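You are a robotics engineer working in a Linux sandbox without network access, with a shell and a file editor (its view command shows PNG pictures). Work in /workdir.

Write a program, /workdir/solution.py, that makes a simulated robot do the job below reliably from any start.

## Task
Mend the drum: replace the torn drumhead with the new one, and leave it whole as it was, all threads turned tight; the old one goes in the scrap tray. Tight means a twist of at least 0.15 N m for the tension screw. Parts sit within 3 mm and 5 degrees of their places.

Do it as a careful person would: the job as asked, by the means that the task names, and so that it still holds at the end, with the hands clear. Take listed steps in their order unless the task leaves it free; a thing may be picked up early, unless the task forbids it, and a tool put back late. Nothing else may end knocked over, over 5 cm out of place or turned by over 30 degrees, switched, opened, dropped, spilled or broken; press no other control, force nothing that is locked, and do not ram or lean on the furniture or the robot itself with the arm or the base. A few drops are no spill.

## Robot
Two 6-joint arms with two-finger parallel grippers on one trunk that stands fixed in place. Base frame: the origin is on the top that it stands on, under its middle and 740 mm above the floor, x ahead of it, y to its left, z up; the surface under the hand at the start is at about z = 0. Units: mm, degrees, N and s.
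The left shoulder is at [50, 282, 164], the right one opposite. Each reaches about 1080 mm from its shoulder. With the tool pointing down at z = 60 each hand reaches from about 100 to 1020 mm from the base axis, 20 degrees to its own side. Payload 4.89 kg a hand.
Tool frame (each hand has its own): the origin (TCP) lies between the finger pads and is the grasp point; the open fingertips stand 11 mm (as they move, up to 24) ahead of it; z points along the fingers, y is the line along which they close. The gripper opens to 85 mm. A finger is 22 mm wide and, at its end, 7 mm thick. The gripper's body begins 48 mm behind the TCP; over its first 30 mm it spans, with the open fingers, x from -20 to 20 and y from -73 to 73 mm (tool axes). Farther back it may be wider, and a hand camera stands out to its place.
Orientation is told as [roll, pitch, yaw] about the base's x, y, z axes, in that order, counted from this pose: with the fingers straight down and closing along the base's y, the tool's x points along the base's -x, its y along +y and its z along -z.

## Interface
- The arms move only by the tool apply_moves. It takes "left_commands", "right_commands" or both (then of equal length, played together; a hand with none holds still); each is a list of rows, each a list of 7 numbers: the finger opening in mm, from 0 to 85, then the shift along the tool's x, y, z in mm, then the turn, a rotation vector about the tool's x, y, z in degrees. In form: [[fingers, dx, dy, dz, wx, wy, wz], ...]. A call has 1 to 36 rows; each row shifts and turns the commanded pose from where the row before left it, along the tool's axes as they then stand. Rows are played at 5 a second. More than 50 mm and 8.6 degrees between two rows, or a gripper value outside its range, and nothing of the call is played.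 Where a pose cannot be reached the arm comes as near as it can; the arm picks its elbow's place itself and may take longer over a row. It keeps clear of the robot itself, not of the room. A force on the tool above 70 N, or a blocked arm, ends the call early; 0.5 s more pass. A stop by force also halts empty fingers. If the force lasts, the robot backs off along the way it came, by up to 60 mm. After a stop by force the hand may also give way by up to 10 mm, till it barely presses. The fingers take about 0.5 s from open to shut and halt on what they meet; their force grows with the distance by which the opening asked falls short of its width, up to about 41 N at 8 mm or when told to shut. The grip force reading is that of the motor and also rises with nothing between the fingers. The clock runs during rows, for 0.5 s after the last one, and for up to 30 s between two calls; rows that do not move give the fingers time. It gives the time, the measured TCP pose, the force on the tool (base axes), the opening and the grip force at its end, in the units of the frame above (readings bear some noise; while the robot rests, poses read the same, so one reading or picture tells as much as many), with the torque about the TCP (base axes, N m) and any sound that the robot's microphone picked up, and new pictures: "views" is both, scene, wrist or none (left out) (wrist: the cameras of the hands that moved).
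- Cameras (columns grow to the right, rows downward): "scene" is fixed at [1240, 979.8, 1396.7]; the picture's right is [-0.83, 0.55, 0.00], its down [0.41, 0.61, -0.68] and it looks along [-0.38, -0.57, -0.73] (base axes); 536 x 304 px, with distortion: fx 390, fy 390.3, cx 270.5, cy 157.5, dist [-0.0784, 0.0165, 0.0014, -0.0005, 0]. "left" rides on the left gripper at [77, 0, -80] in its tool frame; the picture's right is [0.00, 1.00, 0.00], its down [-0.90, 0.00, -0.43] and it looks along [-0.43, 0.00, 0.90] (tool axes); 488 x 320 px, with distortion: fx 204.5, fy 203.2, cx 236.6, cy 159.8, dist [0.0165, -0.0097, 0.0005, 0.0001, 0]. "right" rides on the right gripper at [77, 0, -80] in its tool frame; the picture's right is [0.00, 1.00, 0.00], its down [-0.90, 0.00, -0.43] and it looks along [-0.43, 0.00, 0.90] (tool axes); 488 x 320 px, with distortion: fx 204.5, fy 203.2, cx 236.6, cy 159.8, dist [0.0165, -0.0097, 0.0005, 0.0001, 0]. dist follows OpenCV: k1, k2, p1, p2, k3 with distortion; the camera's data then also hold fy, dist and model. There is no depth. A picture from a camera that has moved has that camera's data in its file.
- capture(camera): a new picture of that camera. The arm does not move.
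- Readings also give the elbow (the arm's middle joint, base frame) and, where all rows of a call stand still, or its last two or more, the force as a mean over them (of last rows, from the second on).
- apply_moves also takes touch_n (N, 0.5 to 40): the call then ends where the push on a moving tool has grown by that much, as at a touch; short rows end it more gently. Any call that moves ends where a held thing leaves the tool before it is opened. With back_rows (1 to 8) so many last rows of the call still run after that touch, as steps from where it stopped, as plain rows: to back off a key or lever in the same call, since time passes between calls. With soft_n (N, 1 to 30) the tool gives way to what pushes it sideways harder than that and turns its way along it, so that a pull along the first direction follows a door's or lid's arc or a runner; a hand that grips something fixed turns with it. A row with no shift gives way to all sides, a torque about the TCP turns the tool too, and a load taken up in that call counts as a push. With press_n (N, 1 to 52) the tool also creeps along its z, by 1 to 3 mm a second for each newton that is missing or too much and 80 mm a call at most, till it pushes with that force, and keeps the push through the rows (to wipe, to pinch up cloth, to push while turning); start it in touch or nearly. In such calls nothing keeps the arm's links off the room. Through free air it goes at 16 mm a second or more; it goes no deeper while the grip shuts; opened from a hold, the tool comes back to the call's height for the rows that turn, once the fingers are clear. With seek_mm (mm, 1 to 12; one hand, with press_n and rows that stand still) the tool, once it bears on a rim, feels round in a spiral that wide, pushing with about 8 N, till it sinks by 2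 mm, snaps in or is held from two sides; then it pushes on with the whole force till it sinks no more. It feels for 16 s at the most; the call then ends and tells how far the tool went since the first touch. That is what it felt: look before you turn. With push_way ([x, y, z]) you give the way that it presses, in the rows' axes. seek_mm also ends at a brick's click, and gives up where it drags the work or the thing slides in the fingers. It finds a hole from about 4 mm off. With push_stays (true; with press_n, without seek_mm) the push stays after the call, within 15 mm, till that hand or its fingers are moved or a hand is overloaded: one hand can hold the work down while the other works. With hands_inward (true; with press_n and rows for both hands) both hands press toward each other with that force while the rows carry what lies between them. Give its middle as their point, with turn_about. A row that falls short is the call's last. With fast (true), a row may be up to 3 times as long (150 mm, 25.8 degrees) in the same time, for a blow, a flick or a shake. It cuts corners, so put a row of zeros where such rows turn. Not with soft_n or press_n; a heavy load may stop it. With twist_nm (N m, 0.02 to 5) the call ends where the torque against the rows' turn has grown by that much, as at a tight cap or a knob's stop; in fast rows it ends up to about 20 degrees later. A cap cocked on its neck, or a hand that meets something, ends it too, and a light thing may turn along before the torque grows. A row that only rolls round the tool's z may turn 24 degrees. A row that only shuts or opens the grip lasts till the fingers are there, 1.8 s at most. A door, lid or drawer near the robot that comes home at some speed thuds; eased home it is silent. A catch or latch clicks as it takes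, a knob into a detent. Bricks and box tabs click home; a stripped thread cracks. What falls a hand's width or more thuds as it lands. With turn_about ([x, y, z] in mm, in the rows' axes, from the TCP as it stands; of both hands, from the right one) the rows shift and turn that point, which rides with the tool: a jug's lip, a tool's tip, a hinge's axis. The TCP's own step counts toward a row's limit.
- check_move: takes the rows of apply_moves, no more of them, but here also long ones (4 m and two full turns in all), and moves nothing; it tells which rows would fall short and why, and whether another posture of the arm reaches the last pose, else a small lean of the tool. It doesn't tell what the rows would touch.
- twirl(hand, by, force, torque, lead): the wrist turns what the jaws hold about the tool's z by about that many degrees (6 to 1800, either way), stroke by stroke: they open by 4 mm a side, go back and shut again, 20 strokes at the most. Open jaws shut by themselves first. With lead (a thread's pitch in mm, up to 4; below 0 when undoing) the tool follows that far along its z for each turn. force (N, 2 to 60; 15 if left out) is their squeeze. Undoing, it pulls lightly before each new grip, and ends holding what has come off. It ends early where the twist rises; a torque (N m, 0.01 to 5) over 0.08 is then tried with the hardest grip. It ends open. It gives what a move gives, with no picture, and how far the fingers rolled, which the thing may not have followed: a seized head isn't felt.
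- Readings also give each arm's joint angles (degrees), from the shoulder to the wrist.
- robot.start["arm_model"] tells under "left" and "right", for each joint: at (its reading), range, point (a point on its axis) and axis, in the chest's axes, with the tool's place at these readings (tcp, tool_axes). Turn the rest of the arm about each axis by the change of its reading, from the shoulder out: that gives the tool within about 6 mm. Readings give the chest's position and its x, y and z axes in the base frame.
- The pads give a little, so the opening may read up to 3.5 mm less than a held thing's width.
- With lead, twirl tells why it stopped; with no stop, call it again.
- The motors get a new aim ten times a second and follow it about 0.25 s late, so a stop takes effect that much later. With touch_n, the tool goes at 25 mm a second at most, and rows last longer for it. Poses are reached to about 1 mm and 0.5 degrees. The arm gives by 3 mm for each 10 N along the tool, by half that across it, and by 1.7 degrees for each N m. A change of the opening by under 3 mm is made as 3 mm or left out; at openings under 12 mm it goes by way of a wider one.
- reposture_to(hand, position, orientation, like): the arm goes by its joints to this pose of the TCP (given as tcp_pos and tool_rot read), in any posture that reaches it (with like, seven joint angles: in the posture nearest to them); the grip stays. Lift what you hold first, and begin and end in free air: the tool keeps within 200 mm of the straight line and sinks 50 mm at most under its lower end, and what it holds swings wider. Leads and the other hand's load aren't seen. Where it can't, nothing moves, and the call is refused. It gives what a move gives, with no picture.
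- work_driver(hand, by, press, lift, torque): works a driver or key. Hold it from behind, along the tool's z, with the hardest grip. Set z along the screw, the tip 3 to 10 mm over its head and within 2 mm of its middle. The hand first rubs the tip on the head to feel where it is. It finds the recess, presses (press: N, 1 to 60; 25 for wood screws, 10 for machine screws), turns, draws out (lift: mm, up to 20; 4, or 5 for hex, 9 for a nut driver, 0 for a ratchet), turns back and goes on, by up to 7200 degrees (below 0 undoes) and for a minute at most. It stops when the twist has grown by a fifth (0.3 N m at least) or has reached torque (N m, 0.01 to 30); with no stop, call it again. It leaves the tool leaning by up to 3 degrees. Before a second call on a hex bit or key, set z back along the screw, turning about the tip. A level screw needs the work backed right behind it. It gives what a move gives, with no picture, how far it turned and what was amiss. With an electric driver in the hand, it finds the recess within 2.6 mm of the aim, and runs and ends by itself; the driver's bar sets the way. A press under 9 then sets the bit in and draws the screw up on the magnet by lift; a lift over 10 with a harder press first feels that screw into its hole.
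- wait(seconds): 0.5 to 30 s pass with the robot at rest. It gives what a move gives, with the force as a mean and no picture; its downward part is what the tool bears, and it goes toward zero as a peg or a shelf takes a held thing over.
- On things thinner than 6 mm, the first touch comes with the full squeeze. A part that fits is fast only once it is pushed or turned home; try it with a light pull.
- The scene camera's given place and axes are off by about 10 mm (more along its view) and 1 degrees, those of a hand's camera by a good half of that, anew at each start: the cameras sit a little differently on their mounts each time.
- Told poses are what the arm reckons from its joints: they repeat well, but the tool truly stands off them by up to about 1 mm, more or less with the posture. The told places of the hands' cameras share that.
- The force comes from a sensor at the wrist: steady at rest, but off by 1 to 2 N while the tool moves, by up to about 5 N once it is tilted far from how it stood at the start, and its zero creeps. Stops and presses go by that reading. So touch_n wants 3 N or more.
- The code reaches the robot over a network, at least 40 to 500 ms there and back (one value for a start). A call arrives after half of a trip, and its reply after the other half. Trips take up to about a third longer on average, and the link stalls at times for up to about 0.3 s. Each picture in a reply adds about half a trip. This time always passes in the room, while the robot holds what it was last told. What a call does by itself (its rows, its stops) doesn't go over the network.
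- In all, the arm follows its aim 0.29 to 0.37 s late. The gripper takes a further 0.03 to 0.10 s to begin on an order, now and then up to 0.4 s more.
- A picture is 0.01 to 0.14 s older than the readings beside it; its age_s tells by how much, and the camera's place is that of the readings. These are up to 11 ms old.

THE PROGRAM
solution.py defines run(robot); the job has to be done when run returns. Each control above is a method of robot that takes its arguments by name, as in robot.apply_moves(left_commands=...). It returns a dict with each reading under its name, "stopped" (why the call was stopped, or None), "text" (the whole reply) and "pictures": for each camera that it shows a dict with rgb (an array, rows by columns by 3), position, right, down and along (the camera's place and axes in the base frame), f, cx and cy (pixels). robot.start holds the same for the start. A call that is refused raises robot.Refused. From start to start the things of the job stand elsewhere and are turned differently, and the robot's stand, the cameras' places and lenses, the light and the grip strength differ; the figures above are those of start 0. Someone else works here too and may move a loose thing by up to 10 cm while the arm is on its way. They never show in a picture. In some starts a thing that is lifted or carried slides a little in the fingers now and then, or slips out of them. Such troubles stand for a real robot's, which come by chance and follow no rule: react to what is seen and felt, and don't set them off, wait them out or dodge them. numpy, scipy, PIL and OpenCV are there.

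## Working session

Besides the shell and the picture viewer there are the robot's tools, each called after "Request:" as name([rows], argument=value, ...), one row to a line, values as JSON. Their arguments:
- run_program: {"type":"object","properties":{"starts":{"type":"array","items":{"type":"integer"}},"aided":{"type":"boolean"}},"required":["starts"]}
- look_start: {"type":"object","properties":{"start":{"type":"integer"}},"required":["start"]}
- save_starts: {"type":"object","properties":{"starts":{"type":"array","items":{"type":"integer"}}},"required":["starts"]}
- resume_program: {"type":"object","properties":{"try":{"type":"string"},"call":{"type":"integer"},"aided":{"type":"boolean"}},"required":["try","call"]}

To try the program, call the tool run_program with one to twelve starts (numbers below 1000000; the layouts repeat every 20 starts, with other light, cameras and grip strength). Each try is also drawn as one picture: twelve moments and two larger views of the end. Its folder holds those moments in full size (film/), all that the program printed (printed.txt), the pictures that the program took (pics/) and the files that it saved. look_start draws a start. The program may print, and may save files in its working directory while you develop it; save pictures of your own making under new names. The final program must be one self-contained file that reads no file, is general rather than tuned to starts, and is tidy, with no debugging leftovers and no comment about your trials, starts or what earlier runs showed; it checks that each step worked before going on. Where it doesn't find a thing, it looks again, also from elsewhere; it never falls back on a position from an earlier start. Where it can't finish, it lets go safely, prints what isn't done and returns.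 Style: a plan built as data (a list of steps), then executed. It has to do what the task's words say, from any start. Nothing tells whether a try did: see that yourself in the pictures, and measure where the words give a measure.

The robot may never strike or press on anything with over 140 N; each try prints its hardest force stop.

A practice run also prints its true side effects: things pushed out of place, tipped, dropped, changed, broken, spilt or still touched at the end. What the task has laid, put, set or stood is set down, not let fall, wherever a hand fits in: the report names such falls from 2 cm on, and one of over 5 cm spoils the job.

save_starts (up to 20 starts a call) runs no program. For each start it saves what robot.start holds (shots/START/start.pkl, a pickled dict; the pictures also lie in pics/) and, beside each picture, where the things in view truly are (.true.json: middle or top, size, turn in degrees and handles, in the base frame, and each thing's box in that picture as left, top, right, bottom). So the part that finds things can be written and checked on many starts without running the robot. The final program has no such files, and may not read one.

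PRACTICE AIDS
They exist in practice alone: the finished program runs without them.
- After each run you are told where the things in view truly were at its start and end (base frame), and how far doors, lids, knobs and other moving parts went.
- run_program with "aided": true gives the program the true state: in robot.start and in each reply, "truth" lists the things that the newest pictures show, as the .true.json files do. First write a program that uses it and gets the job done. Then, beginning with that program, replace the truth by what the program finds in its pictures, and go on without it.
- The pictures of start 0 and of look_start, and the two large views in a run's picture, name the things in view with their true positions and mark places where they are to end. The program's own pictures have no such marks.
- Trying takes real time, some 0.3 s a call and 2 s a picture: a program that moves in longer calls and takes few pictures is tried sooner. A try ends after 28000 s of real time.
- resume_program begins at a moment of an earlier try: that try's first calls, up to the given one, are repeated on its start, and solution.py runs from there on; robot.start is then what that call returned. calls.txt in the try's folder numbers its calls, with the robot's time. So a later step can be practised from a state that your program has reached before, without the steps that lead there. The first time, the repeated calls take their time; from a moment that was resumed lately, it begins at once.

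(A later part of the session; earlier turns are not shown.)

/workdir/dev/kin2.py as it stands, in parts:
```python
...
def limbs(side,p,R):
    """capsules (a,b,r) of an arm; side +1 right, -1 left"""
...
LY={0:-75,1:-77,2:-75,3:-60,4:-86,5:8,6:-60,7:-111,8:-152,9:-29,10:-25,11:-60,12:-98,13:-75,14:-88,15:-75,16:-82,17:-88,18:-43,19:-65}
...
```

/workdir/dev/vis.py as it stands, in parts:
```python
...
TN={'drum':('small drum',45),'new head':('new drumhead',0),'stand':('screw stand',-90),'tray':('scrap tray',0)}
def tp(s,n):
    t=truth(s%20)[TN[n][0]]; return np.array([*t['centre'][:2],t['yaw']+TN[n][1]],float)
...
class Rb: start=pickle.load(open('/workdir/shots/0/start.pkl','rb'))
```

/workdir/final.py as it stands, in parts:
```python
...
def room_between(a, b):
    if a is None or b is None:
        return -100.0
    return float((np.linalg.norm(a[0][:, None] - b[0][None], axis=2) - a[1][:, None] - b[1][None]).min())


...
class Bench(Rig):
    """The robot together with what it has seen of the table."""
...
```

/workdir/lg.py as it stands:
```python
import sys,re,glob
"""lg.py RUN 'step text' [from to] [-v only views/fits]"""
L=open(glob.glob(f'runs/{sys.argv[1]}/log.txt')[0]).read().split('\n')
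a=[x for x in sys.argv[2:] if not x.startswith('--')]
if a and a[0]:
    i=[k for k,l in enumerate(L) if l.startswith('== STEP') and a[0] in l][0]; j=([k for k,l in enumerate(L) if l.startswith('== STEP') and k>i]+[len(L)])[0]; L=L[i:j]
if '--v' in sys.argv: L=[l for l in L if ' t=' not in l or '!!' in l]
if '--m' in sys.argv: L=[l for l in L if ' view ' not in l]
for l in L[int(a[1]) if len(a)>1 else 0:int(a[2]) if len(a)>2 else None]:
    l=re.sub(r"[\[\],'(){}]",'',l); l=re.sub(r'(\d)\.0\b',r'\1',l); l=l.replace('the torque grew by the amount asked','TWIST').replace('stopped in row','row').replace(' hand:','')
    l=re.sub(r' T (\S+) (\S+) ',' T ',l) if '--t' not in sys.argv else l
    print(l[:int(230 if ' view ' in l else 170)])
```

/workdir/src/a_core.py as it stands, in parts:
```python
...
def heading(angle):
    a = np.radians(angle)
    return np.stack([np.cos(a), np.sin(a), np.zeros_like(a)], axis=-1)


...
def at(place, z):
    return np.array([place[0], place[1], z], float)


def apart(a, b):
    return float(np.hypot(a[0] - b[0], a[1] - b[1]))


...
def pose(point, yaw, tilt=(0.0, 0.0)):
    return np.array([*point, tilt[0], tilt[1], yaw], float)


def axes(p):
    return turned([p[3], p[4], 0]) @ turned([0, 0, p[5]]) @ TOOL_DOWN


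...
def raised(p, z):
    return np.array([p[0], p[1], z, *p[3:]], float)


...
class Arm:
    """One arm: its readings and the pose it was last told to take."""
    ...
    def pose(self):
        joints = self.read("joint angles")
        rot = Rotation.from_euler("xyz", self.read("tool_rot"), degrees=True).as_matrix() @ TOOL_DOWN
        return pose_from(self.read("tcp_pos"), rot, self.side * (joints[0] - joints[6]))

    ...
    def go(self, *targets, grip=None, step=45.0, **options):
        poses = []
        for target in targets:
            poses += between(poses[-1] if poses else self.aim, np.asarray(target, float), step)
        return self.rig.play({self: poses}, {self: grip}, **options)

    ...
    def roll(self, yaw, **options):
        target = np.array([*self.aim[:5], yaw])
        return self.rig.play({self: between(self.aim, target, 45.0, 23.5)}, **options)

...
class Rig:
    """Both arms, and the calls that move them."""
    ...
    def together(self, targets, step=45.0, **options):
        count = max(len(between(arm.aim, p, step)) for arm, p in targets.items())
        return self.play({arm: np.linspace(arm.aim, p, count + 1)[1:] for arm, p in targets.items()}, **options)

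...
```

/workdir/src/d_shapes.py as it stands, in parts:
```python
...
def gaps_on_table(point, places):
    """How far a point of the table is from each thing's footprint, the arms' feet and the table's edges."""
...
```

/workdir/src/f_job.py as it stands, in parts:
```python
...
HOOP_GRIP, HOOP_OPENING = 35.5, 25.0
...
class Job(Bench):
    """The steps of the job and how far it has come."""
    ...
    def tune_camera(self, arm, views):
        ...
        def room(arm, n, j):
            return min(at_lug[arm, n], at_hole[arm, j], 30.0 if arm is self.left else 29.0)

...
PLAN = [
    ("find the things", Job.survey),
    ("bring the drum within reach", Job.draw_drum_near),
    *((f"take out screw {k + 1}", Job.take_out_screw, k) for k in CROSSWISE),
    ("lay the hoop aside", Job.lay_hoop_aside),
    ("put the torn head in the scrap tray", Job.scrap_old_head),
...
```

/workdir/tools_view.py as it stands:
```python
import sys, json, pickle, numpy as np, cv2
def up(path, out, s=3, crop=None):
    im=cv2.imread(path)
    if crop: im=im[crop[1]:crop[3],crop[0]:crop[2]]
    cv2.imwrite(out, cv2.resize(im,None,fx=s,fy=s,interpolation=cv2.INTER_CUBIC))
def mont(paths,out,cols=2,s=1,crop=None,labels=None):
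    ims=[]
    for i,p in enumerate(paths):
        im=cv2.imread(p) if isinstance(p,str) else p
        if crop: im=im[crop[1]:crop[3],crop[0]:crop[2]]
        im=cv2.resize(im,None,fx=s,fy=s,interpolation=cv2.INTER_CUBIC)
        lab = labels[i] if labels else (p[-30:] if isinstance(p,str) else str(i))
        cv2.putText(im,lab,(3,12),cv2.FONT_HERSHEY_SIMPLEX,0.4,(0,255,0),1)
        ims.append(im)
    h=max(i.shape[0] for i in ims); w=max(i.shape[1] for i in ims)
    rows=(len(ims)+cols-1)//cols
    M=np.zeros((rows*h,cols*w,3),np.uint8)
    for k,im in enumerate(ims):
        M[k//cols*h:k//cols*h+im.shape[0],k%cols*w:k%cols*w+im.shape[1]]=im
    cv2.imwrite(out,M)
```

```bash
cd /workdir; for s in 21 24 25 27 28 29; do echo "--- $s"; python lg.py 023_start$s '' | sed -E 's/ (crew|tand|tray|tor|new) [-0-9 ]+//g' | grep -m1 -B5 "TROUBLE" | cut -c1-130; done
```

```text
--- 21
#345 t=678.3 l 646.2 -125 127.6 -0.1 0.1 109 F -1.2 0.8 0.4 T 0.01 o 24.8 0 
#346 t=679.6 l 646.3 -125.2 127.7 -0.1 0.1 109.2 F -0.86 0.31 0.37 T 0.11 o 4.8 44.4 
#347 t=681.5 l 646.1 -124.5 157.4 -0.3 0.1 109 F -0.7 0.4 -1.7 T -0.01 o 4.8 44.3 
#348 t=685.6 l 297.9 280.2 229.5 -0.5 0.4 108.4 F 17 -4.4 2.1 T 0.28 o 4.8 44.6  !! the left upper arm leant on something up to 16
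#349 t=687 l 299.4 280.7 222.3 -0.4 0.3 108.6 F 5.9 -1.7 0.6 T 0.13 o 5.2 44.6 touch_n: 5 !! the left upper arm leant on something
!! TROUBLE Troublethe left hand met something on its way down
--- 24
#165 t=395.2 l 634.2 95.3 85 0.2 0.2 -100.5 F -0.03 0.32 0.49 T 0.02 o 38.4 0.1 
== STEP take out screw 4 call 165 
#166 t=398.1 l 596.7 -129.7 306.2 -0.1 0.2 -101 F -0.2 1.2 -0.2 T 0.01 o 38.4 0 
#167 view v0167l drum 604 -97 50 77 0hoop 604 -97 102 76 0crew 589 104 43 -64 0crew 541 114 41 -84 1tand 612 101 23 79 0
   fit 150 0.68 1 603.6 -97.9 31 was 603.7 -98.4 31
!! TROUBLE Troublethe left arm has no clear way
--- 25
#222 t=536.7 r 585.8 152.4 135 0.1 0.2 -91.3 F -0.3 -0.8 0.4 T 0.01 o 24.5 44.4 touch_n: 5
#223 t=544.2 r 586.9 152.8 88.2 0.2 0.2 -91.3 F 2.2 -0.4 0.6 T 0 o 24 45.1 touch_n: 3.5 row 34 right TOUCH
#224 t=545.7 r 585.7 152.5 88.6 0.1 0.2 -91.8 F 0.76 -0.78 0.52 T 0.01 o 37.9 0 
== STEP lay the hoop aside call 224 
#225 t=549.9 r 337.2 -285.5 402.3 0 0.3 -0.1 F 0 -0.4 0.1 T 0 o 37.9 0.1 
!! TROUBLE Troublethe left arm has no clear way
--- 27
== STEP seat the new head call 278 
#279 t=700.6 l 339.5 328.1 400.2 0.2 -0.1 -0.1 F -0.3 0.1 -0.9 T 0.03 o 21.8 0 
#280 t=703.7 r 648.9 -125.2 268.3 -0.3 0.2 0.1 F 0.3 -0.2 0.3 T -0.02 o 22.6 0 
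#281 view v0281r drum 617 -125 50 87 0hoop 216 240 10 89 0crew 442 6 41 -26 2crew 397 -9 41 -38 1tand 465 13 23 107 0
   fit 150 0.72 1 615.8 -125.4 42.3 was 615.7 -126 42.1
!! TROUBLE Troublethe right hand cannot get a view
--- 28
== STEP bring the drum within reach call 24 drum: 583.6 -147.8 -2.1 new head: 408.1 -390.1 0 stand: 558.9 11.2 1.2 tray: 456.9 214
== STEP take out screw 1 call 24 
#25 t=62.7 l 578.5 -116.7 306.8 -0.1 0.2 97.5 F -0.4 0.3 0 T -0.01 o 85.2 0 
#26 view v0026l drum 585 -147 50 133 0hoop 585 -147 102 133 0crew 581 -243 94 133 0crew 588 -51 94 133 0tand 560 13 23 91 0
   fit 150 0.71 1 586 -146.6 -2 was 583.6 -147.8 -2.1
!! TROUBLE Troublethe left arm has no clear way
--- 29
#231 t=591.5 r 547.8 190.4 122.6 0.2 0.1 -87.6 F 0.6 -0.1 0.9 T 0.03 o 24.8 39.2 
#232 t=597.9 r 547.9 190.7 85.1 0.1 0.2 -87.6 F 0.1 0.9 1.3 T 0.05 o 24.8 39.2 touch_n: 3.5 row 28 right TOUCH
#233 t=599.6 r 548 190.7 85.1 0.1 0.2 -87.6 F 0.58 0.29 1.46 T 0.04 o 38.5 0 
== STEP lay the hoop aside call 233 
#234 t=604.3 r 340.1 -288.8 400.6 0.1 0.1 -0.1 F 0.4 -0.1 1.1 T 0.02 o 38.5 0 
!! TROUBLE Troublethe left arm has no clear way
```

View /workdir/runs/023_start21/film.png

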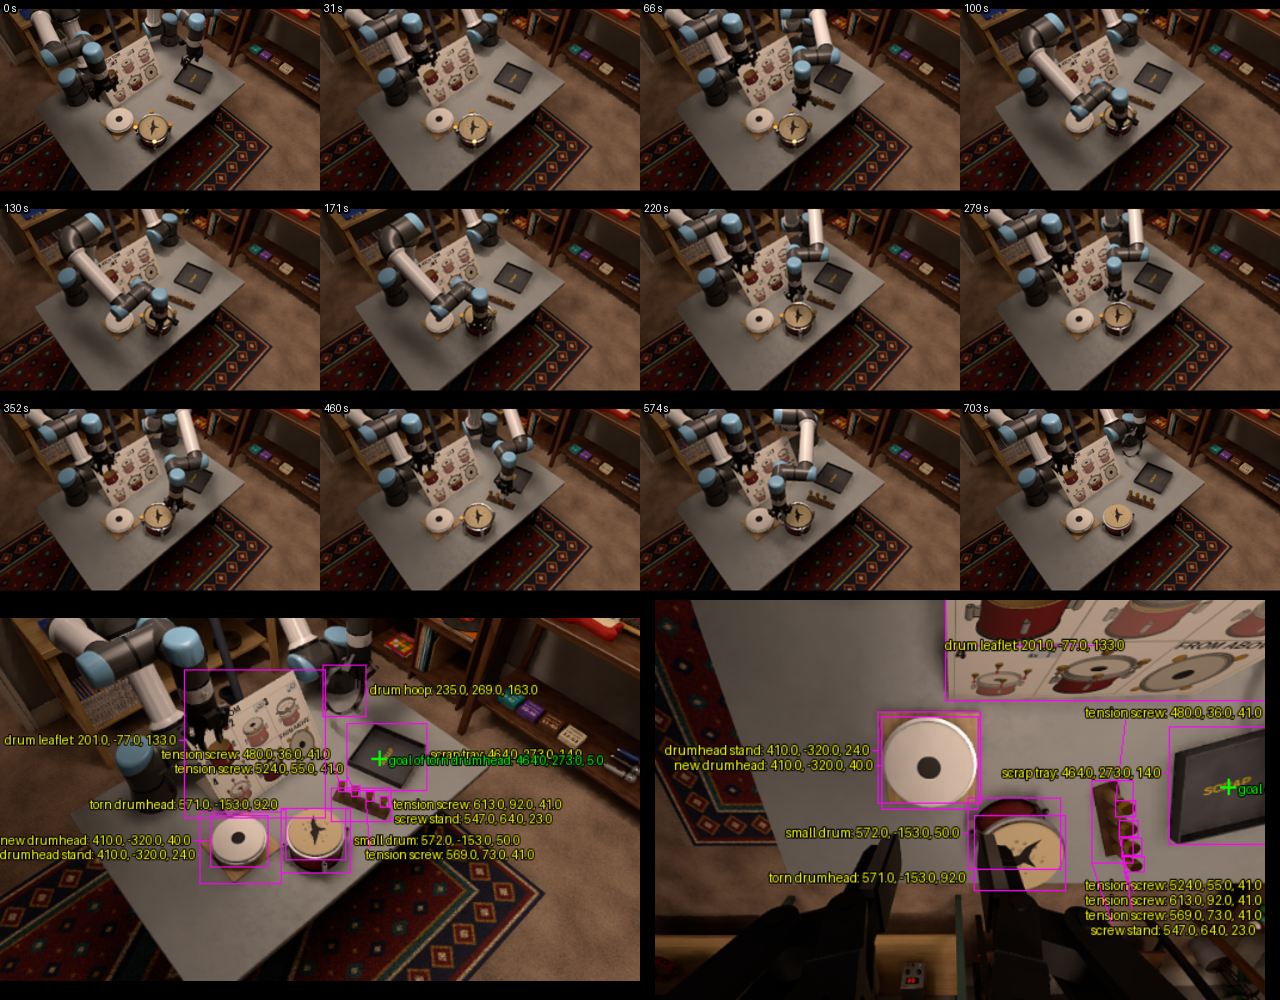

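```bash
cd /workdir/dev; cat kin2.py | head -30; cat > dry.py <<'E'
"""dry.py [n variants] [layouts..]: the whole plan with ideal seeing and feeling"""
import vis,sys,types,traceback
from vis import *
G=vis.__dict__
def layout(s,variant):
    rng=np.random.default_rng(1000*s+variant); P={n:tp(s,n) for n in TN}; P['leaflet']=np.array(LEAF[s],float)
    if variant:
        for n in TN: P[n]+=rng.normal(0,1.5,3)*[1,1,.3]
    if variant>1:
        for _ in range(200):
            n=rng.choice(list(TN)); q=P[n]+rng.uniform(30,100)*heading(rng.uniform(0,360))+[0,0,rng.uniform(-15,15)]
            g=gaps_on_table(q,P); g.pop(n); r={'drum':104,'new head':112,'tray':125,'stand':70}[n]
            if min(g.values())>r+8: P[n]=q; P['moved']=n; break
    return P
class FV:
    def __init__(s,arm): s.p=arm.aim[:3]+axes(arm.aim)@[77,0,-80]; s.picture={'position':s.p}; s.mount=np.zeros(6)
    def camera(s): return s.p,None
def dry(a):
    s,variant=a; P=layout(s,variant); moved=P.pop('moved',''); log=[]; worst={}
    class R: start=Rb.start; Refused=KeyError
    J=Job(R); Arm_pose=Arm.pose; Arm.pose=property(lambda s:s.aim.copy()); step=['']; stats={'n':0}
    def play(self,paths,grips=None,**o):
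        n=max(map(len,paths.values())); stats['n']+=1
        for arm,g in (grips or {}).items(): arm.grip=arm.grip if g is None else g
        for i in range(n):
            for arm,ps in paths.items(): arm.aim=np.array(ps[min(i,len(ps)-1)])
            if 'leaflet' in J.places and (i%3==0 or i==n-1):
                B={arm:limbs(arm,arm.aim) for arm in J.arms}
                for arm in paths:
                    r=min(J.room(arm,arm.aim),room_between(*B.values()))
                    if r<worst.get(step[0],(5,))[0]: worst[step[0]]=(round(r),arm.name,np.round(arm.aim).tolist())
        return True
    Rig.play=play; Bench.view=lambda self,arm:FV(arm)
    def find(self,arm,name,shape,yaw=None):
        if name in P and name!='drum': self.places[name]=P[name].copy()
        G['search']=lambda v,sh,near,*a:(1,1,self.places[name].copy()); return _find(self,arm,name,shape,yaw)
    Bench.find=find
    def survey(self):
        self.together({arm: pose([560, -arm.side * 220, 420], 0) for arm in self.arms}); self.places.update({k:v.copy() for k,v in P.items()})
        G['search']=lambda v,sh,near,*a:(1,1,near)
        for arm in (self.right,self.left): self.tune_camera(arm,[])
    G.update(refine=lambda v,sh,p,*a,**k:(np.array(p,float),0),match=lambda *a:(1,1),pinpoint=lambda v,sh,n,*a:(1,at(n,0)),clutter=lambda *a:0,calibrate=lambda *a:0)
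    Arm.opening=property(lambda s:24 if 'screw' in step[0] else 4.8); Job.squeeze=lambda *a:8; Job.holds_fast=lambda *a:'put in' in step[0]
    tw=itertools.count(); Arm.twist=property(lambda s:0.2*next(tw)); Job.lower_hoop=lambda self,arm,z:(arm.go(raised(arm.aim,z+HOOP_GRIP)),0)[1]
    Job.turn=lambda self,arm,by,*a,**k:(arm.roll(arm.aim[5]+by),'tighten' not in step[0])[1]
    res='ok'
    for name,action,*args in PLAN:
        step[0]=name
        try: (survey if action is Job.survey else action)(J,*args)
        except Trouble as e:
            tb=traceback.extract_tb(e.__traceback__); res=f'FAIL {name}: {e} '+'>'.join(t.name for t in tb[1:])
            t=e.__traceback__
            while t.tb_next: t=t.tb_next
            loc=t.tb_frame.f_locals; res+=' '+str({k:np.round(loc[k]).tolist() for k in('start','end','point') if k in loc}); break
    Arm.pose=Arm_pose
    return f"{s}.{variant} {moved} {res} {'shift %d'%apart(J.drum_stood,J.drum_goal) if hasattr(J,'drum_goal') else ''} hoop {np.round(J.places.get('hoop',[0,0])[:2]).tolist()} {worst or ''}"
_find=Bench.find
_sd=Job.slide_drum
def sd(self,goal):
    self.__dict__.setdefault('drum_goal',goal); _sd(self,goal)
Job.slide_drum=sd
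LEAF={s:(*LY[s][:2],0) if not isinstance(LY[s],(int,float)) else (200,LY[s],0) for s in range(20)}
if __name__=='__main__':
    vs=eval(sys.argv[1]); ls=list(map(int,sys.argv[2:])) or range(20)
    with ProcessPoolExecutor(2,max_tasks_per_child=None) as ex:
        for r in ex.map(dry,[(s,v) for v in vs for s in ls]): print(r,flush=True)
E
time python dry.py [0]
```

```text
import numpy as np, json, pickle
from scipy.spatial.transform import Rotation as Rot
from kin import truth
UP=np.array([0,0,1.]); R0=np.diag([-1.,1.,-1.])
def dirv(a): return np.array([np.cos(np.radians(a)),np.sin(np.radians(a)),0])
def rot(axis,a): return Rot.from_rotvec(np.array(axis,float)*a,degrees=True).as_matrix()
def down(yaw): return rot(UP,yaw)@R0
def limbs(side,p,R):
    """capsules (a,b,r) of an arm; side +1 right, -1 left"""
    base=np.array([60,-420*side,164.]); tz=R[:,2]; wc=p-242*tz
    d=wc-base; r=np.hypot(*d[:2])
    if r<180: return None
    az=np.degrees(np.arctan2(d[1],d[0])-side*np.arcsin(134/r))
    u=dirv(az); n=side*dirv(az+90)
    a5=side*np.cross(tz,n); a5/=np.linalg.norm(a5)
    w=wc-100*a5-134*n-base; L=np.linalg.norm(w)
    if L>805: return None
    el=np.arctan2(w[2],w@u)+np.arccos((425**2+L*L-392**2)/(2*425*L))
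    k=np.cos(el)*u+np.sin(el)*UP; e=base+425*k; w=base+w
    caps=[(base+38*n,base+140*n,60),(base+138*n,base+138*n+400*k,53),(e+27*n,e+147*n,55),(e+7*n,w+7*n,40),(w-13*n,w+127*n,42),
          (wc-110*a5,wc+10*a5,42),(wc-20*tz,p-90*tz,45),(p+R@[30,0,-85],p+R@[77,0,-85],25),(p+R@[0,-30,-65],p+R@[0,30,-65],22)]
    return caps,az,L
def pts(caps,step=20):
    P=[];r=[]
    for a,b,q in caps:
        n=int(np.linalg.norm(b-a)/step)+2; P.append(a+np.linspace(0,1,n)[:,None]*(b-a)); r+= [q]*n
    return np.vstack(P),np.array(r)
def plate_dist(P,o,e1,e2,h1,h2):
    d=P-o; a=np.clip(d@e1,-h1,h1); b=np.clip(d@e2,-h2,h2)
    return np.linalg.norm(d-a[:,None]*e1-b[:,None]*e2,axis=1)
0.0  FAIL seat the new head: the left arm has no clear way seat_new_head>stow>travel {'start': [874.0, 582.0, 230.0, -4.0, -14.0, 31.0], 'end': [340.0, 328.0, 400.0, 0.0, 0.0, 0.0]}  hoop [230.0, 270.0] {'lay the hoop aside': (-2, 'left', [658.0, -75.0, 132.0, 0.0, 0.0, 91.0]), 'seat the new head': (-100, 'left', [609.0, 92.0, 122.0, -4.0, -14.0, 31.0])}
1.0  FAIL seat the new head: the left arm has no clear way seat_new_head>stow>travel {'start': [943.0, 521.0, 230.0, -6.0, 8.0, -50.0], 'end': [340.0, 328.0, 400.0, 0.0, 0.0, 0.0]} shift 110 hoop [215.0, 255.0] {'lay the hoop aside': (-2, 'left', [640.0, -117.0, 132.0, 0.0, 0.0, 99.0]), 'seat the new head': (-100, 'left', [754.0, 267.0, 128.0, -6.0, 8.0, -50.0])}
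2.0  FAIL seat the new head: the left arm has no clear way seat_new_head>stow>travel {'start': [1158.0, 553.0, 230.0, 3.0, 9.0, -110.0], 'end': [340.0, 328.0, 400.0, 0.0, 0.0, 0.0]}  hoop [245.0, 285.0] {'lay the hoop aside': (-2, 'left', [671.0, -125.0, 132.0, 0.0, 0.0, 89.0]), 'seat the new head': (-100, 'left', [914.0, 281.0, 128.0, 3.0, 9.0, -110.0])}
3.0  FAIL seat the new head: the left arm has no clear way seat_new_head>stow>travel {'start': [636.0, 963.0, 230.0, 0.0, 0.0, -120.0], 'end': [340.0, 328.0, 400.0, 0.0, 0.0, 0.0]}  hoop [215.0, 270.0] {'lay the hoop aside': (-2, 'left', [550.0, -43.0, 132.0, 0.0, 0.0, 86.0]), 'seat the new head': (-100, 'left', [536.0, 208.0, 132.0, 0.0, -0.0, -120.0])}
4.0  FAIL seat the new head: the left arm has no clear way seat_new_head>stow>travel {'start': [1197.0, 659.0, 230.0, 0.0, 0.0, -130.0], 'end': [340.0, 328.0, 400.0, 0.0, 0.0, 0.0]}  hoop [215.0, 255.0] {'lay the hoop aside': (-2, 'left', [684.0, -117.0, 132.0, 0.0, 0.0, -104.0]), 'seat the new head': (-100, 'left', [899.0, 276.0, 132.0, 0.0, -0.0, -130.0])}
5.0  FAIL lay the hoop aside: the left arm has no clear way lay_hoop_aside>free_patch>look>travel {'start': [340.0, 328.0, 400.0, 0.0, 0.0, 0.0], 'end': [298.0, -371.0, 260.0, 0.0, 0.0, 45.0]}  hoop [0, 0] 
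6.0  FAIL seat the new head: the left arm has no clear way seat_new_head>stow>travel {'start': [782.0, 751.0, 230.0, 0.0, 0.0, -130.0], 'end': [340.0, 328.0, 400.0, 0.0, 0.0, 0.0]}  hoop [245.0, 285.0] {'lay the hoop aside': (-2, 'left', [574.0, -132.0, 132.0, 0.0, 0.0, -122.0]), 'seat the new head': (-100, 'left', [590.0, 75.0, 132.0, 0.0, -0.0, -130.0])}
7.0  FAIL take out screw 3: the left arm has no clear way take_out_screw>unscrew>over_screw>approach>travel {'start': [628.0, -149.0, 306.0, 0.0, 0.0, -73.0], 'end': [682.0, -191.0, 230.0, 0.0, 0.0, -196.0]} shift 20 hoop [0, 0] 
8.0  FAIL seat the new head: the right hand cannot get a view seat_new_head>measure>find>find>look {'point': [409.0, -390.0, 50.0]}  hoop [200.0, 225.0] {'lay the hoop aside': (-2, 'left', [525.0, -203.0, 132.0, 0.0, 0.0, -47.0])}
9.0  FAIL lay the hoop aside: the left arm has no clear way lay_hoop_aside>free_patch>look>travel {'start': [499.0, 189.0, 230.0, 0.0, 0.0, -88.0], 'end': [269.0, -383.0, 260.0, 0.0, 0.0, -178.0]}  hoop [0, 0] 
10.0  FAIL seat the new head: the left arm has no clear way seat_new_head>stow>travel {'start': [1050.0, 757.0, 230.0, 0.0, 0.0, -50.0], 'end': [340.0, 328.0, 400.0, 0.0, 0.0, 0.0]}  hoop [575.0, -480.0] {'lay the hoop aside': (-2, 'right', [597.0, -124.0, 132.0, 0.0, 0.0, 11.0]), 'seat the new head': (-100, 'left', [669.0, 229.0, 132.0, 0.0, -0.0, -50.0])}
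11.0  FAIL lay the hoop aside: the left arm has no clear way lay_hoop_aside>free_patch>look>travel {'start': [340.0, 328.0, 400.0, 0.0, 0.0, 0.0], 'end': [263.0, -383.0, 260.0, 0.0, 0.0, 0.0]}  hoop [0, 0] 
12.0  FAIL seat the new head: the left arm has no clear way seat_new_head>stow>travel {'start': [610.0, 661.0, 230.0, 0.0, 0.0, -130.0], 'end': [340.0, 328.0, 400.0, 0.0, 0.0, 0.0]}  hoop [200.0, 240.0] {'lay the hoop aside': (-2, 'left', [551.0, -87.0, 132.0, 0.0, 0.0, 98.0]), 'seat the new head': (-100, 'left', [540.0, 65.0, 132.0, 0.0, -0.0, -130.0])}
13.0  FAIL take out screw 3: the left arm has no clear way take_out_screw>unscrew>over_screw>approach>travel {'start': [598.0, -150.0, 306.0, 0.0, 0.0, -79.0], 'end': [668.0, -178.0, 230.0, 0.0, 0.0, -196.0]}  hoop [0, 0] 
14.0  FAIL seat the new head: the right hand cannot get a view seat_new_head>measure>find>find>look {'point': [410.0, -338.0, 50.0]}  hoop [230.0, 255.0] {'lay the hoop aside': (-2, 'left', [603.0, -134.0, 132.0, 0.0, 0.0, -126.0])}
15.0  FAIL seat the new head: the left arm has no clear way seat_new_head>stow>travel {'start': [563.0, 477.0, 230.0, -8.0, -12.0, 11.0], 'end': [340.0, 328.0, 400.0, 0.0, 0.0, 0.0]}  hoop [230.0, 270.0] {'lay the hoop aside': (-2, 'left', [579.0, -123.0, 132.0, 0.0, 0.0, 81.0]), 'seat the new head': (-100, 'left', [484.0, 166.0, 122.0, -8.0, -12.0, 11.0])}
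16.0  FAIL seat the new head: the right hand cannot get a view seat_new_head>measure>find>find>look {'point': [446.0, -343.0, 50.0]}  hoop [215.0, 255.0] {'lay the hoop aside': (-2, 'left', [595.0, -50.0, 132.0, 0.0, 0.0, 99.0])}
17.0  FAIL seat the new head: the right hand cannot get a view seat_new_head>measure>find>find>look {'point': [435.0, -340.0, 50.0]}  hoop [230.0, 255.0] {'lay the hoop aside': (-2, 'left', [583.0, -100.0, 132.0, 0.0, 0.0, -110.0])}
18.0  FAIL seat the new head: the left arm has no clear way seat_new_head>stow>travel {'start': [1103.0, 590.0, 230.0, 0.0, 0.0, -150.0], 'end': [340.0, 328.0, 400.0, 0.0, 0.0, 0.0]} shift 120 hoop [245.0, 300.0] {'lay the hoop aside': (-2, 'left', [634.0, -85.0, 132.0, 0.0, 0.0, 114.0]), 'seat the new head': (-100, 'left', [695.0, 8.0, 132.0, 0.0, -0.0, -150.0])}
19.0  FAIL seat the new head: the left arm has no clear way seat_new_head>stow>travel {'start': [1128.0, 639.0, 230.0, 0.0, 0.0, -140.0], 'end': [340.0, 328.0, 400.0, 0.0, 0.0, 0.0]} shift 29 hoop [230.0, 270.0] {'lay the hoop aside': (-2, 'left', [660.0, -81.0, 132.0, 0.0, 0.0, 99.0]), 'seat the new head': (-100, 'left', [751.0, 108.0, 132.0, 0.0, -0.0, -140.0])}
real	1m6.459s
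user	2m7.118s
sys	0m0.100s
```

```bash
cd /workdir; ls; wc -l src/*.py dev/*.py *.py; cat mk.sh; cat src/a_core.py
```

```text
dev
ed.py
final.py
lg.py
mk.sh
pics
res.py
runs
shots
solution.py
src
start0
tools_view.py
v
   203 src/a_core.py
   121 src/b_plan.py
   232 src/c_vision.py
    66 src/d_shapes.py
    61 src/dev.py
    90 src/e_bench.py
   602 src/f_job.py
    15 dev/cam.py
    66 dev/dry.py
    18 dev/e1.py
    29 dev/e10.py
    34 dev/e11.py
    27 dev/e12.py
    17 dev/e13.py
     8 dev/e14.py
    21 dev/e15.py
    36 dev/e16.py
    26 dev/e2.py
    13 dev/e3.py
    32 dev/e4.py
    33 dev/e5.py
     9 dev/e6.py
     8 dev/e7.py
     9 dev/e8.py
    21 dev/e9.py
    46 dev/kin.py
    65 dev/kin2.py
    46 dev/lib0.py
    89 dev/lib1.py
     5 dev/p1.py
    12 dev/p2.py
     8 dev/p3.py
    20 dev/p4.py
    16 dev/p5.py
     8 dev/p6.py
    12 dev/p7.py
    34 dev/s1.py
    21 dev/s2.py
    24 dev/s3.py
    29 dev/s4.py
    19 dev/s5.py
    13 dev/v1.py
    35 dev/v2.py
    32 dev/v3.py
    26 dev/v4.py
    24 dev/v5.py
     9 dev/v6.py
    12 dev/v7.py
    23 dev/vis.py
     4 ed.py
  1314 final.py
    12 lg.py
    22 res.py
  1375 solution.py
    20 tools_view.py
  5172 total
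#!/bin/sh
cd /workdir; cat src/[a-z]_*.py > final.py; cat final.py "$@" > solution.py; python -c "import solution"
"""Mend the drum: swap the torn head for the new one and turn the tension screws tight.

Units are mm, degrees, N and N m, in the robot's base frame. A tool pose is the six numbers
(x, y, z, tilt about x, tilt about y, yaw); a thing's place is (x, y, yaw).
"""
import itertools

import cv2
import numpy as np
from scipy import ndimage, optimize
from scipy.spatial.transform import Rotation

UP = np.array([0.0, 0.0, 1.0])
TOOL_DOWN = np.diag([-1.0, 1.0, -1.0])


class Trouble(Exception):
    """A step did not work out."""


# ---------------------------------------------------------------- geometry

def heading(angle):
    a = np.radians(angle)
    return np.stack([np.cos(a), np.sin(a), np.zeros_like(a)], axis=-1)


def bearing(v):
    return np.degrees(np.arctan2(v[1], v[0]))


def wrap(angle, period=360.0):
    return (angle + period / 2) % period - period / 2


def at(place, z):
    return np.array([place[0], place[1], z], float)


def apart(a, b):
    return float(np.hypot(a[0] - b[0], a[1] - b[1]))


def turned(vector):
    return cv2.Rodrigues(np.radians(np.asarray(vector, float)))[0]


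def spot(place, local):
    """Where a point of a thing lies on the table."""
    return at(place, 0) + turned([0, 0, place[2]]) @ local


def pose(point, yaw, tilt=(0.0, 0.0)):
    return np.array([*point, tilt[0], tilt[1], yaw], float)


def axes(p):
    return turned([p[3], p[4], 0]) @ turned([0, 0, p[5]]) @ TOOL_DOWN


def pose_from(point, rot, near_yaw):
    swing = np.cross(-UP, rot[:, 2])
    sine = np.linalg.norm(swing)
    swing *= np.degrees(np.arctan2(sine, -rot[2, 2])) / max(sine, 1e-9)
    yaw = bearing((turned(-swing) @ rot @ TOOL_DOWN)[:, 0])
    return pose(point, near_yaw + wrap(yaw - near_yaw), swing)


def tip_pose(tip, point, yaw):
    """The upright pose that brings a point given in the tool's axes to a point of the room."""
    return pose(point - axes(pose(point, yaw)) @ tip, yaw)


def raised(p, z):
    return np.array([p[0], p[1], z, *p[3:]], float)


ROUND_ABOUT = [np.zeros(3)] + [r * heading(360 * i / n) for r, n in ((2.2, 6), (4.5, 10)) for i in range(n)]


def between(a, b, step, turn=8.2):
    """Poses that lead from a to b in steps no longer than asked."""
    n = int(np.ceil(max(np.linalg.norm(b[:3] - a[:3]) / step, np.linalg.norm(b[3:] - a[3:]) / turn, 1)))
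    return [a + (b - a) * (i + 1) / n for i in range(n)]


# ---------------------------------------------------------------- the robot

class Arm:
    """One arm: its readings and the pose it was last told to take."""

    def __init__(self, rig, name, side):
        self.rig, self.name, self.side = rig, name, side
        self.base = np.array([60.0, -420.0 * side, 164.0])
        self.aim = self.pose
        self.grip = min(85.0, self.opening)
        self.load = np.zeros((0, 3))

    def read(self, key):
        return self.rig.reply[f"{self.name}_{key}"]

    @property
    def pose(self):
        joints = self.read("joint angles")
        rot = Rotation.from_euler("xyz", self.read("tool_rot"), degrees=True).as_matrix() @ TOOL_DOWN
        return pose_from(self.read("tcp_pos"), rot, self.side * (joints[0] - joints[6]))

    @property
    def opening(self):
        return self.read("opening")

    @property
    def force(self):
        return np.array(self.rig.reply.get(f"{self.name}_mean force", self.read("contact_force")), float)

    @property
    def twist(self):
        return self.read("torque")[2]

    def mid_yaw(self, point):
        """The yaw at which the last joint stands in the middle of its range."""
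        reach = max(apart(point, self.base), 135.0)
        return bearing(np.asarray(point)[:3] - self.base) - self.side * np.degrees(np.arcsin(134 / reach))

    def fit(self, p, period=360.0):
        """The same pose, with the yaw that suits the last joint best."""
        mid = self.mid_yaw(p[:3] - 242 * axes(p)[:, 2])
        return np.array([*p[:5], mid + wrap(p[5] - mid, period)])

    def rows(self, poses, grip):
        rows, last = [], self.aim
        for p in poses:
            frame = axes(last)
            turn = Rotation.from_matrix(frame.T @ axes(p)).as_rotvec(degrees=True)
            rows.append([float(v) for v in (grip, *(frame.T @ (p[:3] - last[:3])), *np.round(turn, 6))])
            last = p
        return rows

    def go(self, *targets, grip=None, step=45.0, **options):
        poses = []
        for target in targets:
            poses += between(poses[-1] if poses else self.aim, np.asarray(target, float), step)
        return self.rig.play({self: poses}, {self: grip}, **options)

    def shift(self, vector, **options):
        return self.go(self.aim + [*vector, 0, 0, 0], **options)

    def roll(self, yaw, **options):
        target = np.array([*self.aim[:5], yaw])
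        return self.rig.play({self: between(self.aim, target, 45.0, 23.5)}, **options)

    def fingers(self, grip, rows=2):
        return self.rig.play({self: [self.aim] * rows}, {self: grip})

    def rest(self):
        """Stand still for a moment and give the mean force."""
        self.rig.play({self: [self.aim] * 3})
        return self.force

    def trust_readings(self, share=0.5):
        self.aim = self.aim + share * (self.pose - self.aim)

    def settle(self, target, within=0.6):
        """Take out what is left between the measured pose and a target."""
        for _ in range(3):
            miss = target - self.pose
            if np.abs(miss[:3]).max() < within and np.abs(miss[3:]).max() < 0.6 * within:
                break
            self.go(self.aim + 0.8 * miss)
        self.aim = np.array(target, float)


class Rig:
    """Both arms, and the calls that move them."""

    def __init__(self, robot):
        self.robot, self.reply = robot, robot.start
        self.left, self.right = Arm(self, "left", -1), Arm(self, "right", 1)
        self.arms = (self.left, self.right)

    def other(self, arm):
        return self.left if arm is self.right else self.right

    def together(self, targets, step=45.0, **options):
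        count = max(len(between(arm.aim, p, step)) for arm, p in targets.items())
        return self.play({arm: np.linspace(arm.aim, p, count + 1)[1:] for arm, p in targets.items()}, **options)

    def play(self, paths, grips=None, **options):
        """Take each arm through its poses, one a row. False if the move was cut short."""
        length = max(len(poses) for poses in paths.values())
        paths = {arm: list(poses) + [poses[-1]] * (length - len(poses)) for arm, poses in paths.items()}
        for arm, grip in (grips or {}).items():
            arm.grip = arm.grip if grip is None else grip
        for start in range(0, length, 36):
            part = {arm: poses[start:start + 36] for arm, poses in paths.items()}
            rows = {f"{arm.name}_commands": arm.rows(poses, arm.grip) for arm, poses in part.items()}
            self.reply = self.robot.apply_moves(**rows, **options)
            cut = bool(self.reply["stopped"]) or any(w in self.reply["text"] for w in ("out of reach", "measured one"))
            for arm, poses in part.items():
                arm.aim = arm.pose if cut else poses[-1]
            if cut:
                return False
        return True
```

```bash
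cd /workdir; cat src/b_plan.py src/e_bench.py
```

```text
# ---------------------------------------------------------------- keeping the arms clear

LEAFLET_TOP = (-45.0, 265.0)
LEAFLET_PLATES = ((96.0, 210.0), (-96.0, 170.0))
HEAD_RADIUS = 85.0
PAD_HALF = 11.0
FINGERTIP = 23.3
CLASP_OPENING = 22.0
CARRY_HEIGHT = 135.0


def limbs(arm, p):
    """The arm at a pose as a row of balls (middles, radii), or None where it does not reach."""
    rot = axes(p)
    tcp, along = p[:3], rot[:, 2]
    wrist = tcp - 242 * along
    if apart(wrist, arm.base) < 200 or abs(p[5] - arm.mid_yaw(wrist)) > 168:
        return None
    ahead = heading(arm.mid_yaw(wrist))
    inward = arm.side * np.cross(UP, ahead)
    link = arm.side * np.cross(along, inward)
    link /= np.linalg.norm(link)
    span = wrist - 100 * link - 134 * inward - arm.base
    reach = np.linalg.norm(span)
    if not 150 < reach < 795:
        return None
    rise = np.arctan2(span[2], span @ ahead) + np.arccos((425**2 + reach**2 - 392**2) / (850 * reach))
    upper = np.cos(rise) * ahead + np.sin(rise) * UP
    base, elbow, hand = arm.base, arm.base + 425 * upper, arm.base + span
    parts = [
        (base + 98 * inward, base + 138 * inward, 60, 3),
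        (base + 138 * inward, base + 138 * inward + 400 * upper, 53, 21),
        (elbow + 27 * inward, elbow + 147 * inward, 55, 4),
        (elbow + 7 * inward, hand + 7 * inward, 40, 14),
        (hand - 13 * inward, hand + 127 * inward, 42, 6),
        (wrist - 110 * link, wrist + 10 * link, 42, 6),
        (wrist - 20 * along, tcp - 90 * along, 45, 8),
        (tcp + rot @ [45, 0, -85], tcp + rot @ [77, 0, -85], 25, 3),
        (tcp + rot @ [0, -35, -55], tcp + rot @ [0, 35, -55], 22, 4),
    ] + [(tcp + rot @ point, tcp, 20, 1) for point in arm.load]
    return (np.vstack([np.linspace(a, b, n) for a, b, _, n in parts]),
            np.concatenate([np.full(n, float(r)) for _, _, r, n in parts]))


def off_leaflet(points, leaflet):
    """How far points are from the leaflet's board and from the prop behind it."""
    front, side = heading(leaflet[2]), heading(leaflet[2] + 90)
    top = at(leaflet, LEAFLET_TOP[1]) + LEAFLET_TOP[0] * front
    gaps = []
    for foot, half_width in LEAFLET_PLATES:
        slope = at(leaflet, 0) + foot * front - top
        d = points - top
        nearest = (np.clip(d @ slope / (slope @ slope), 0, 1)[:, None] * slope
                   + np.clip(d @ side, -half_width, half_width)[:, None] * side)
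        gaps.append(np.linalg.norm(d - nearest, axis=1))
    return np.min(gaps, axis=0)


def room_around(body, places):
    """The least gap between an arm and the leaflet or the drum."""
    if body is None:
        return -100.0
    points, radii = body
    sideways = np.linalg.norm(points[:, :2] - places["drum"][:2], axis=1) - 104
    off_drum = np.hypot(np.maximum(sideways, 0), np.maximum(points[:, 2] - 100, 0))
    return float((np.minimum(off_leaflet(points, places["leaflet"]), off_drum) - radii).min())


def room_between(a, b):
    if a is None or b is None:
        return -100.0
    return float((np.linalg.norm(a[0][:, None] - b[0][None], axis=2) - a[1][:, None] - b[1][None]).min())


def clasp_pose(arm, middle, rim_z, line, slant, gap=0.0):
    """The pose in which the side of a hand's fingers meets a drumhead's rim.

    The left hand stands in the direction `line` from the head's middle and the right one opposite.
    A slant is (roll about that line, lean away from the head, the tool's yaw from that line).
    """
    roll, lean, twist = slant
    out = -arm.side * heading(line)
    rot = turned(roll * heading(line)) @ turned(lean * np.cross(UP, out)) @ axes(pose([0, 0, 0], line + twist))
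    height = rim_z + (1.0 if lean > 0 else 8.0 if lean < 0 else 4.5)
    overlap = (4.0 if lean > 0 else 6.5 if lean < 0 else 3.0) + 18 * abs(np.sin(np.radians(roll)))
    touch = at(middle, height) + (np.sqrt(HEAD_RADIUS**2 - PAD_HALF**2) + gap) * out
    point = touch - rot @ [-np.sign(out @ rot[:, 0]) * PAD_HALF, 0, FINGERTIP - overlap]
    return pose_from(point, rot, line + twist)


def plan_clasp(arms, places, source, target, slants, squarely=None):
    """Choose how two hands carry a drumhead between two points (x, y, height of its rim).

    Gives the line through the hands at the source and at the target, and each hand's slant. With
    `squarely`, the line at the target lies at that angle or at a right angle to it.
    """
    lines = np.arange(30.0, 211.0, 10.0) + (squarely or 0) % 10
    shares = np.linspace(0, 1, 4)
    stations = [(source, 8.0), *((at(source + s * (target - source), CARRY_HEIGHT), 0.0) for s in shares), (target, 5.0)]
    room = np.full((len(stations), len(lines), len(slants[0]), len(slants[1])), -100.0)
    for (i, (point, gap)), (j, angle) in itertools.product(enumerate(stations), enumerate(lines)):
        bodies = [[limbs(arm, clasp_pose(arm, point, point[2], angle, slant, gap)) for slant in choice]
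                  for arm, choice in zip(arms, slants)]
        left, right = ([room_around(body, places) for body in row] for row in bodies)
        for a, b in np.argwhere(np.minimum.outer(left, right) > 0):
            room[i, j, a, b] = min(left[a], right[b], room_between(bodies[0][a], bodies[1][b]) - 5, 20.0)
    effort = np.add.outer(*(np.abs(np.array(choice)[:, :2]) @ [0.12, 0.1] for choice in slants))
    options = []
    for first, last in itertools.product(range(len(lines)), repeat=2):
        if squarely is None or abs(wrap(lines[last] - squarely, 90)) < 1:
            along = np.round(first + np.r_[0, shares, 1] * (last - first)).astype(int)
            least = room[range(len(stations)), along].min(axis=0)
            a, b = np.unravel_index(np.argmax(least - effort), least.shape)
            merit = least[a, b] - effort[a, b] - 0.1 * abs(last - first)
            options.append((merit, least[a, b], lines[first], lines[last], slants[0][a], slants[1][b]))
    _, least, first, last, *chosen = max(options)
    if least < 2:
        raise Trouble("the hands have no room to carry the drumhead")
    return first, last, dict(zip(arms, chosen))


# ---------------------------------------------------------------- getting about and looking

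TRAVEL_HEIGHT = 230.0
CAMERA_OUT, CAMERA_UP = 77.0, 80.0
GUARD = 5.0
AGREES = {"drum": 0.48, "new head": 0.65, "stand": 0.5, "tray": 0.62, "hoop": 0.48, "old head": 0.5}


class Bench(Rig):
    """The robot together with what it has seen of the table."""

    def __init__(self, robot):
        super().__init__(robot)
        self.places = {}
        self.mounts = {arm: np.zeros(6) for arm in self.arms}

    def room(self, arm, p):
        return room_around(limbs(arm, p), self.places)

    def travel(self, arm, target, grip=None):
        """Take a hand up and across until it stands over a target, clear of all that is on the table."""
        start, end = (raised(p, max(p[2], TRAVEL_HEIGHT)) for p in (arm.aim, target))
        other = limbs(self.other(arm), self.other(arm).aim)

        def room(*corners):
            poses = [p for a, b in zip(corners, corners[1:]) for p in between(a, b, 45.0, 20.0)]
            bodies = [limbs(arm, p) for p in poses]
            return min(min(room_around(body, self.places), room_between(body, other)) for body in bodies)

        middle = (start + end) / 2
        back = np.r_[heading(bearing(arm.base - middle[:3])), 0, 0, 0]
        ways = [[start, end]] + [[start, raised(middle + pull * back, middle[2] + rise), end]
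                                 for rise, pull in ((80, 0), (60, 80), (150, 80), (150, 180))]
        enough = min(15.0, room(start, start), room(end, end)) - 2
        way = max(ways, key=lambda corners: min(room(*corners), enough))
        if room(*way) < 0:
            raise Trouble(f"the {arm.name} arm has no clear way")
        if grip is not None and arm.aim[2] < TRAVEL_HEIGHT - 1:
            arm.go(start)
        if not arm.go(*way, grip=grip):
            raise Trouble(f"the {arm.name} arm was stopped on its way")
        arm.trust_readings()

    def stow(self, arm):
        home = pose([340, 20 - 308 * arm.side, 400], 0)
        if np.abs(arm.aim - home).max() > 20:
            self.travel(arm, home)

    def approach(self, arm, target, grip=None):
        """Travel to a target and come down to it, stopping at any touch."""
        self.travel(arm, target, grip)
        if not arm.go(target, touch_n=GUARD):
            raise Trouble(f"the {arm.name} hand met something on its way down")
        arm.settle(target)

    def view(self, arm):
        return View(self.robot.capture(camera=arm.name)["pictures"][arm.name], self.mounts[arm])

    def look(self, arm, point, height, yaw=None):
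        """A picture from about that height with a point in the middle of what the fingers leave free."""
        yaw = arm.aim[5] if yaw is None else yaw
        ahead = CAMERA_OUT - (height + CAMERA_UP - point[2]) * np.tan(np.radians(10))
        back = heading(bearing(arm.base - point))
        for pull, turn in itertools.product((0, 30, 70, 130), (0, 45, -45, 90, -90, 135, -135, 180)):
            viewpoint = arm.fit(pose(at(point, height) + ahead * heading(yaw + turn) + pull * back, yaw + turn))
            if self.room(arm, viewpoint) > 12:
                self.travel(arm, viewpoint)
                return self.view(arm)
        raise Trouble(f"the {arm.name} hand cannot get a view")

    def find(self, arm, name, shape, yaw=None):
        """Measure where a thing is, looking from higher up and from other sides if need be. Gives the picture."""
        top = shape.points[:, 2].max()
        span = np.linalg.norm(shape.points[:, :2], axis=1).max()
        yaw = arm.aim[5] if yaw is None else yaw
        misses = 0
        for _ in range(7):
            known = self.places[name]
            height = max(TRAVEL_HEIGHT, top + 2.4 * span - CAMERA_UP) + 120 * (misses % 2)
            view = self.look(arm, at(known, top), height, yaw + 70 * (misses // 2))
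            fit = search(view, shape, known, 150)
            if merit(fit) < AGREES[name]:
                misses += 1
                continue
            self.places[name], misses = fit[2], 0
            if apart(fit[2], known) < 20 and view.picture["position"][2] < height + CAMERA_UP + 20:
                return view
        raise Trouble(f"the {name} was not found")
```

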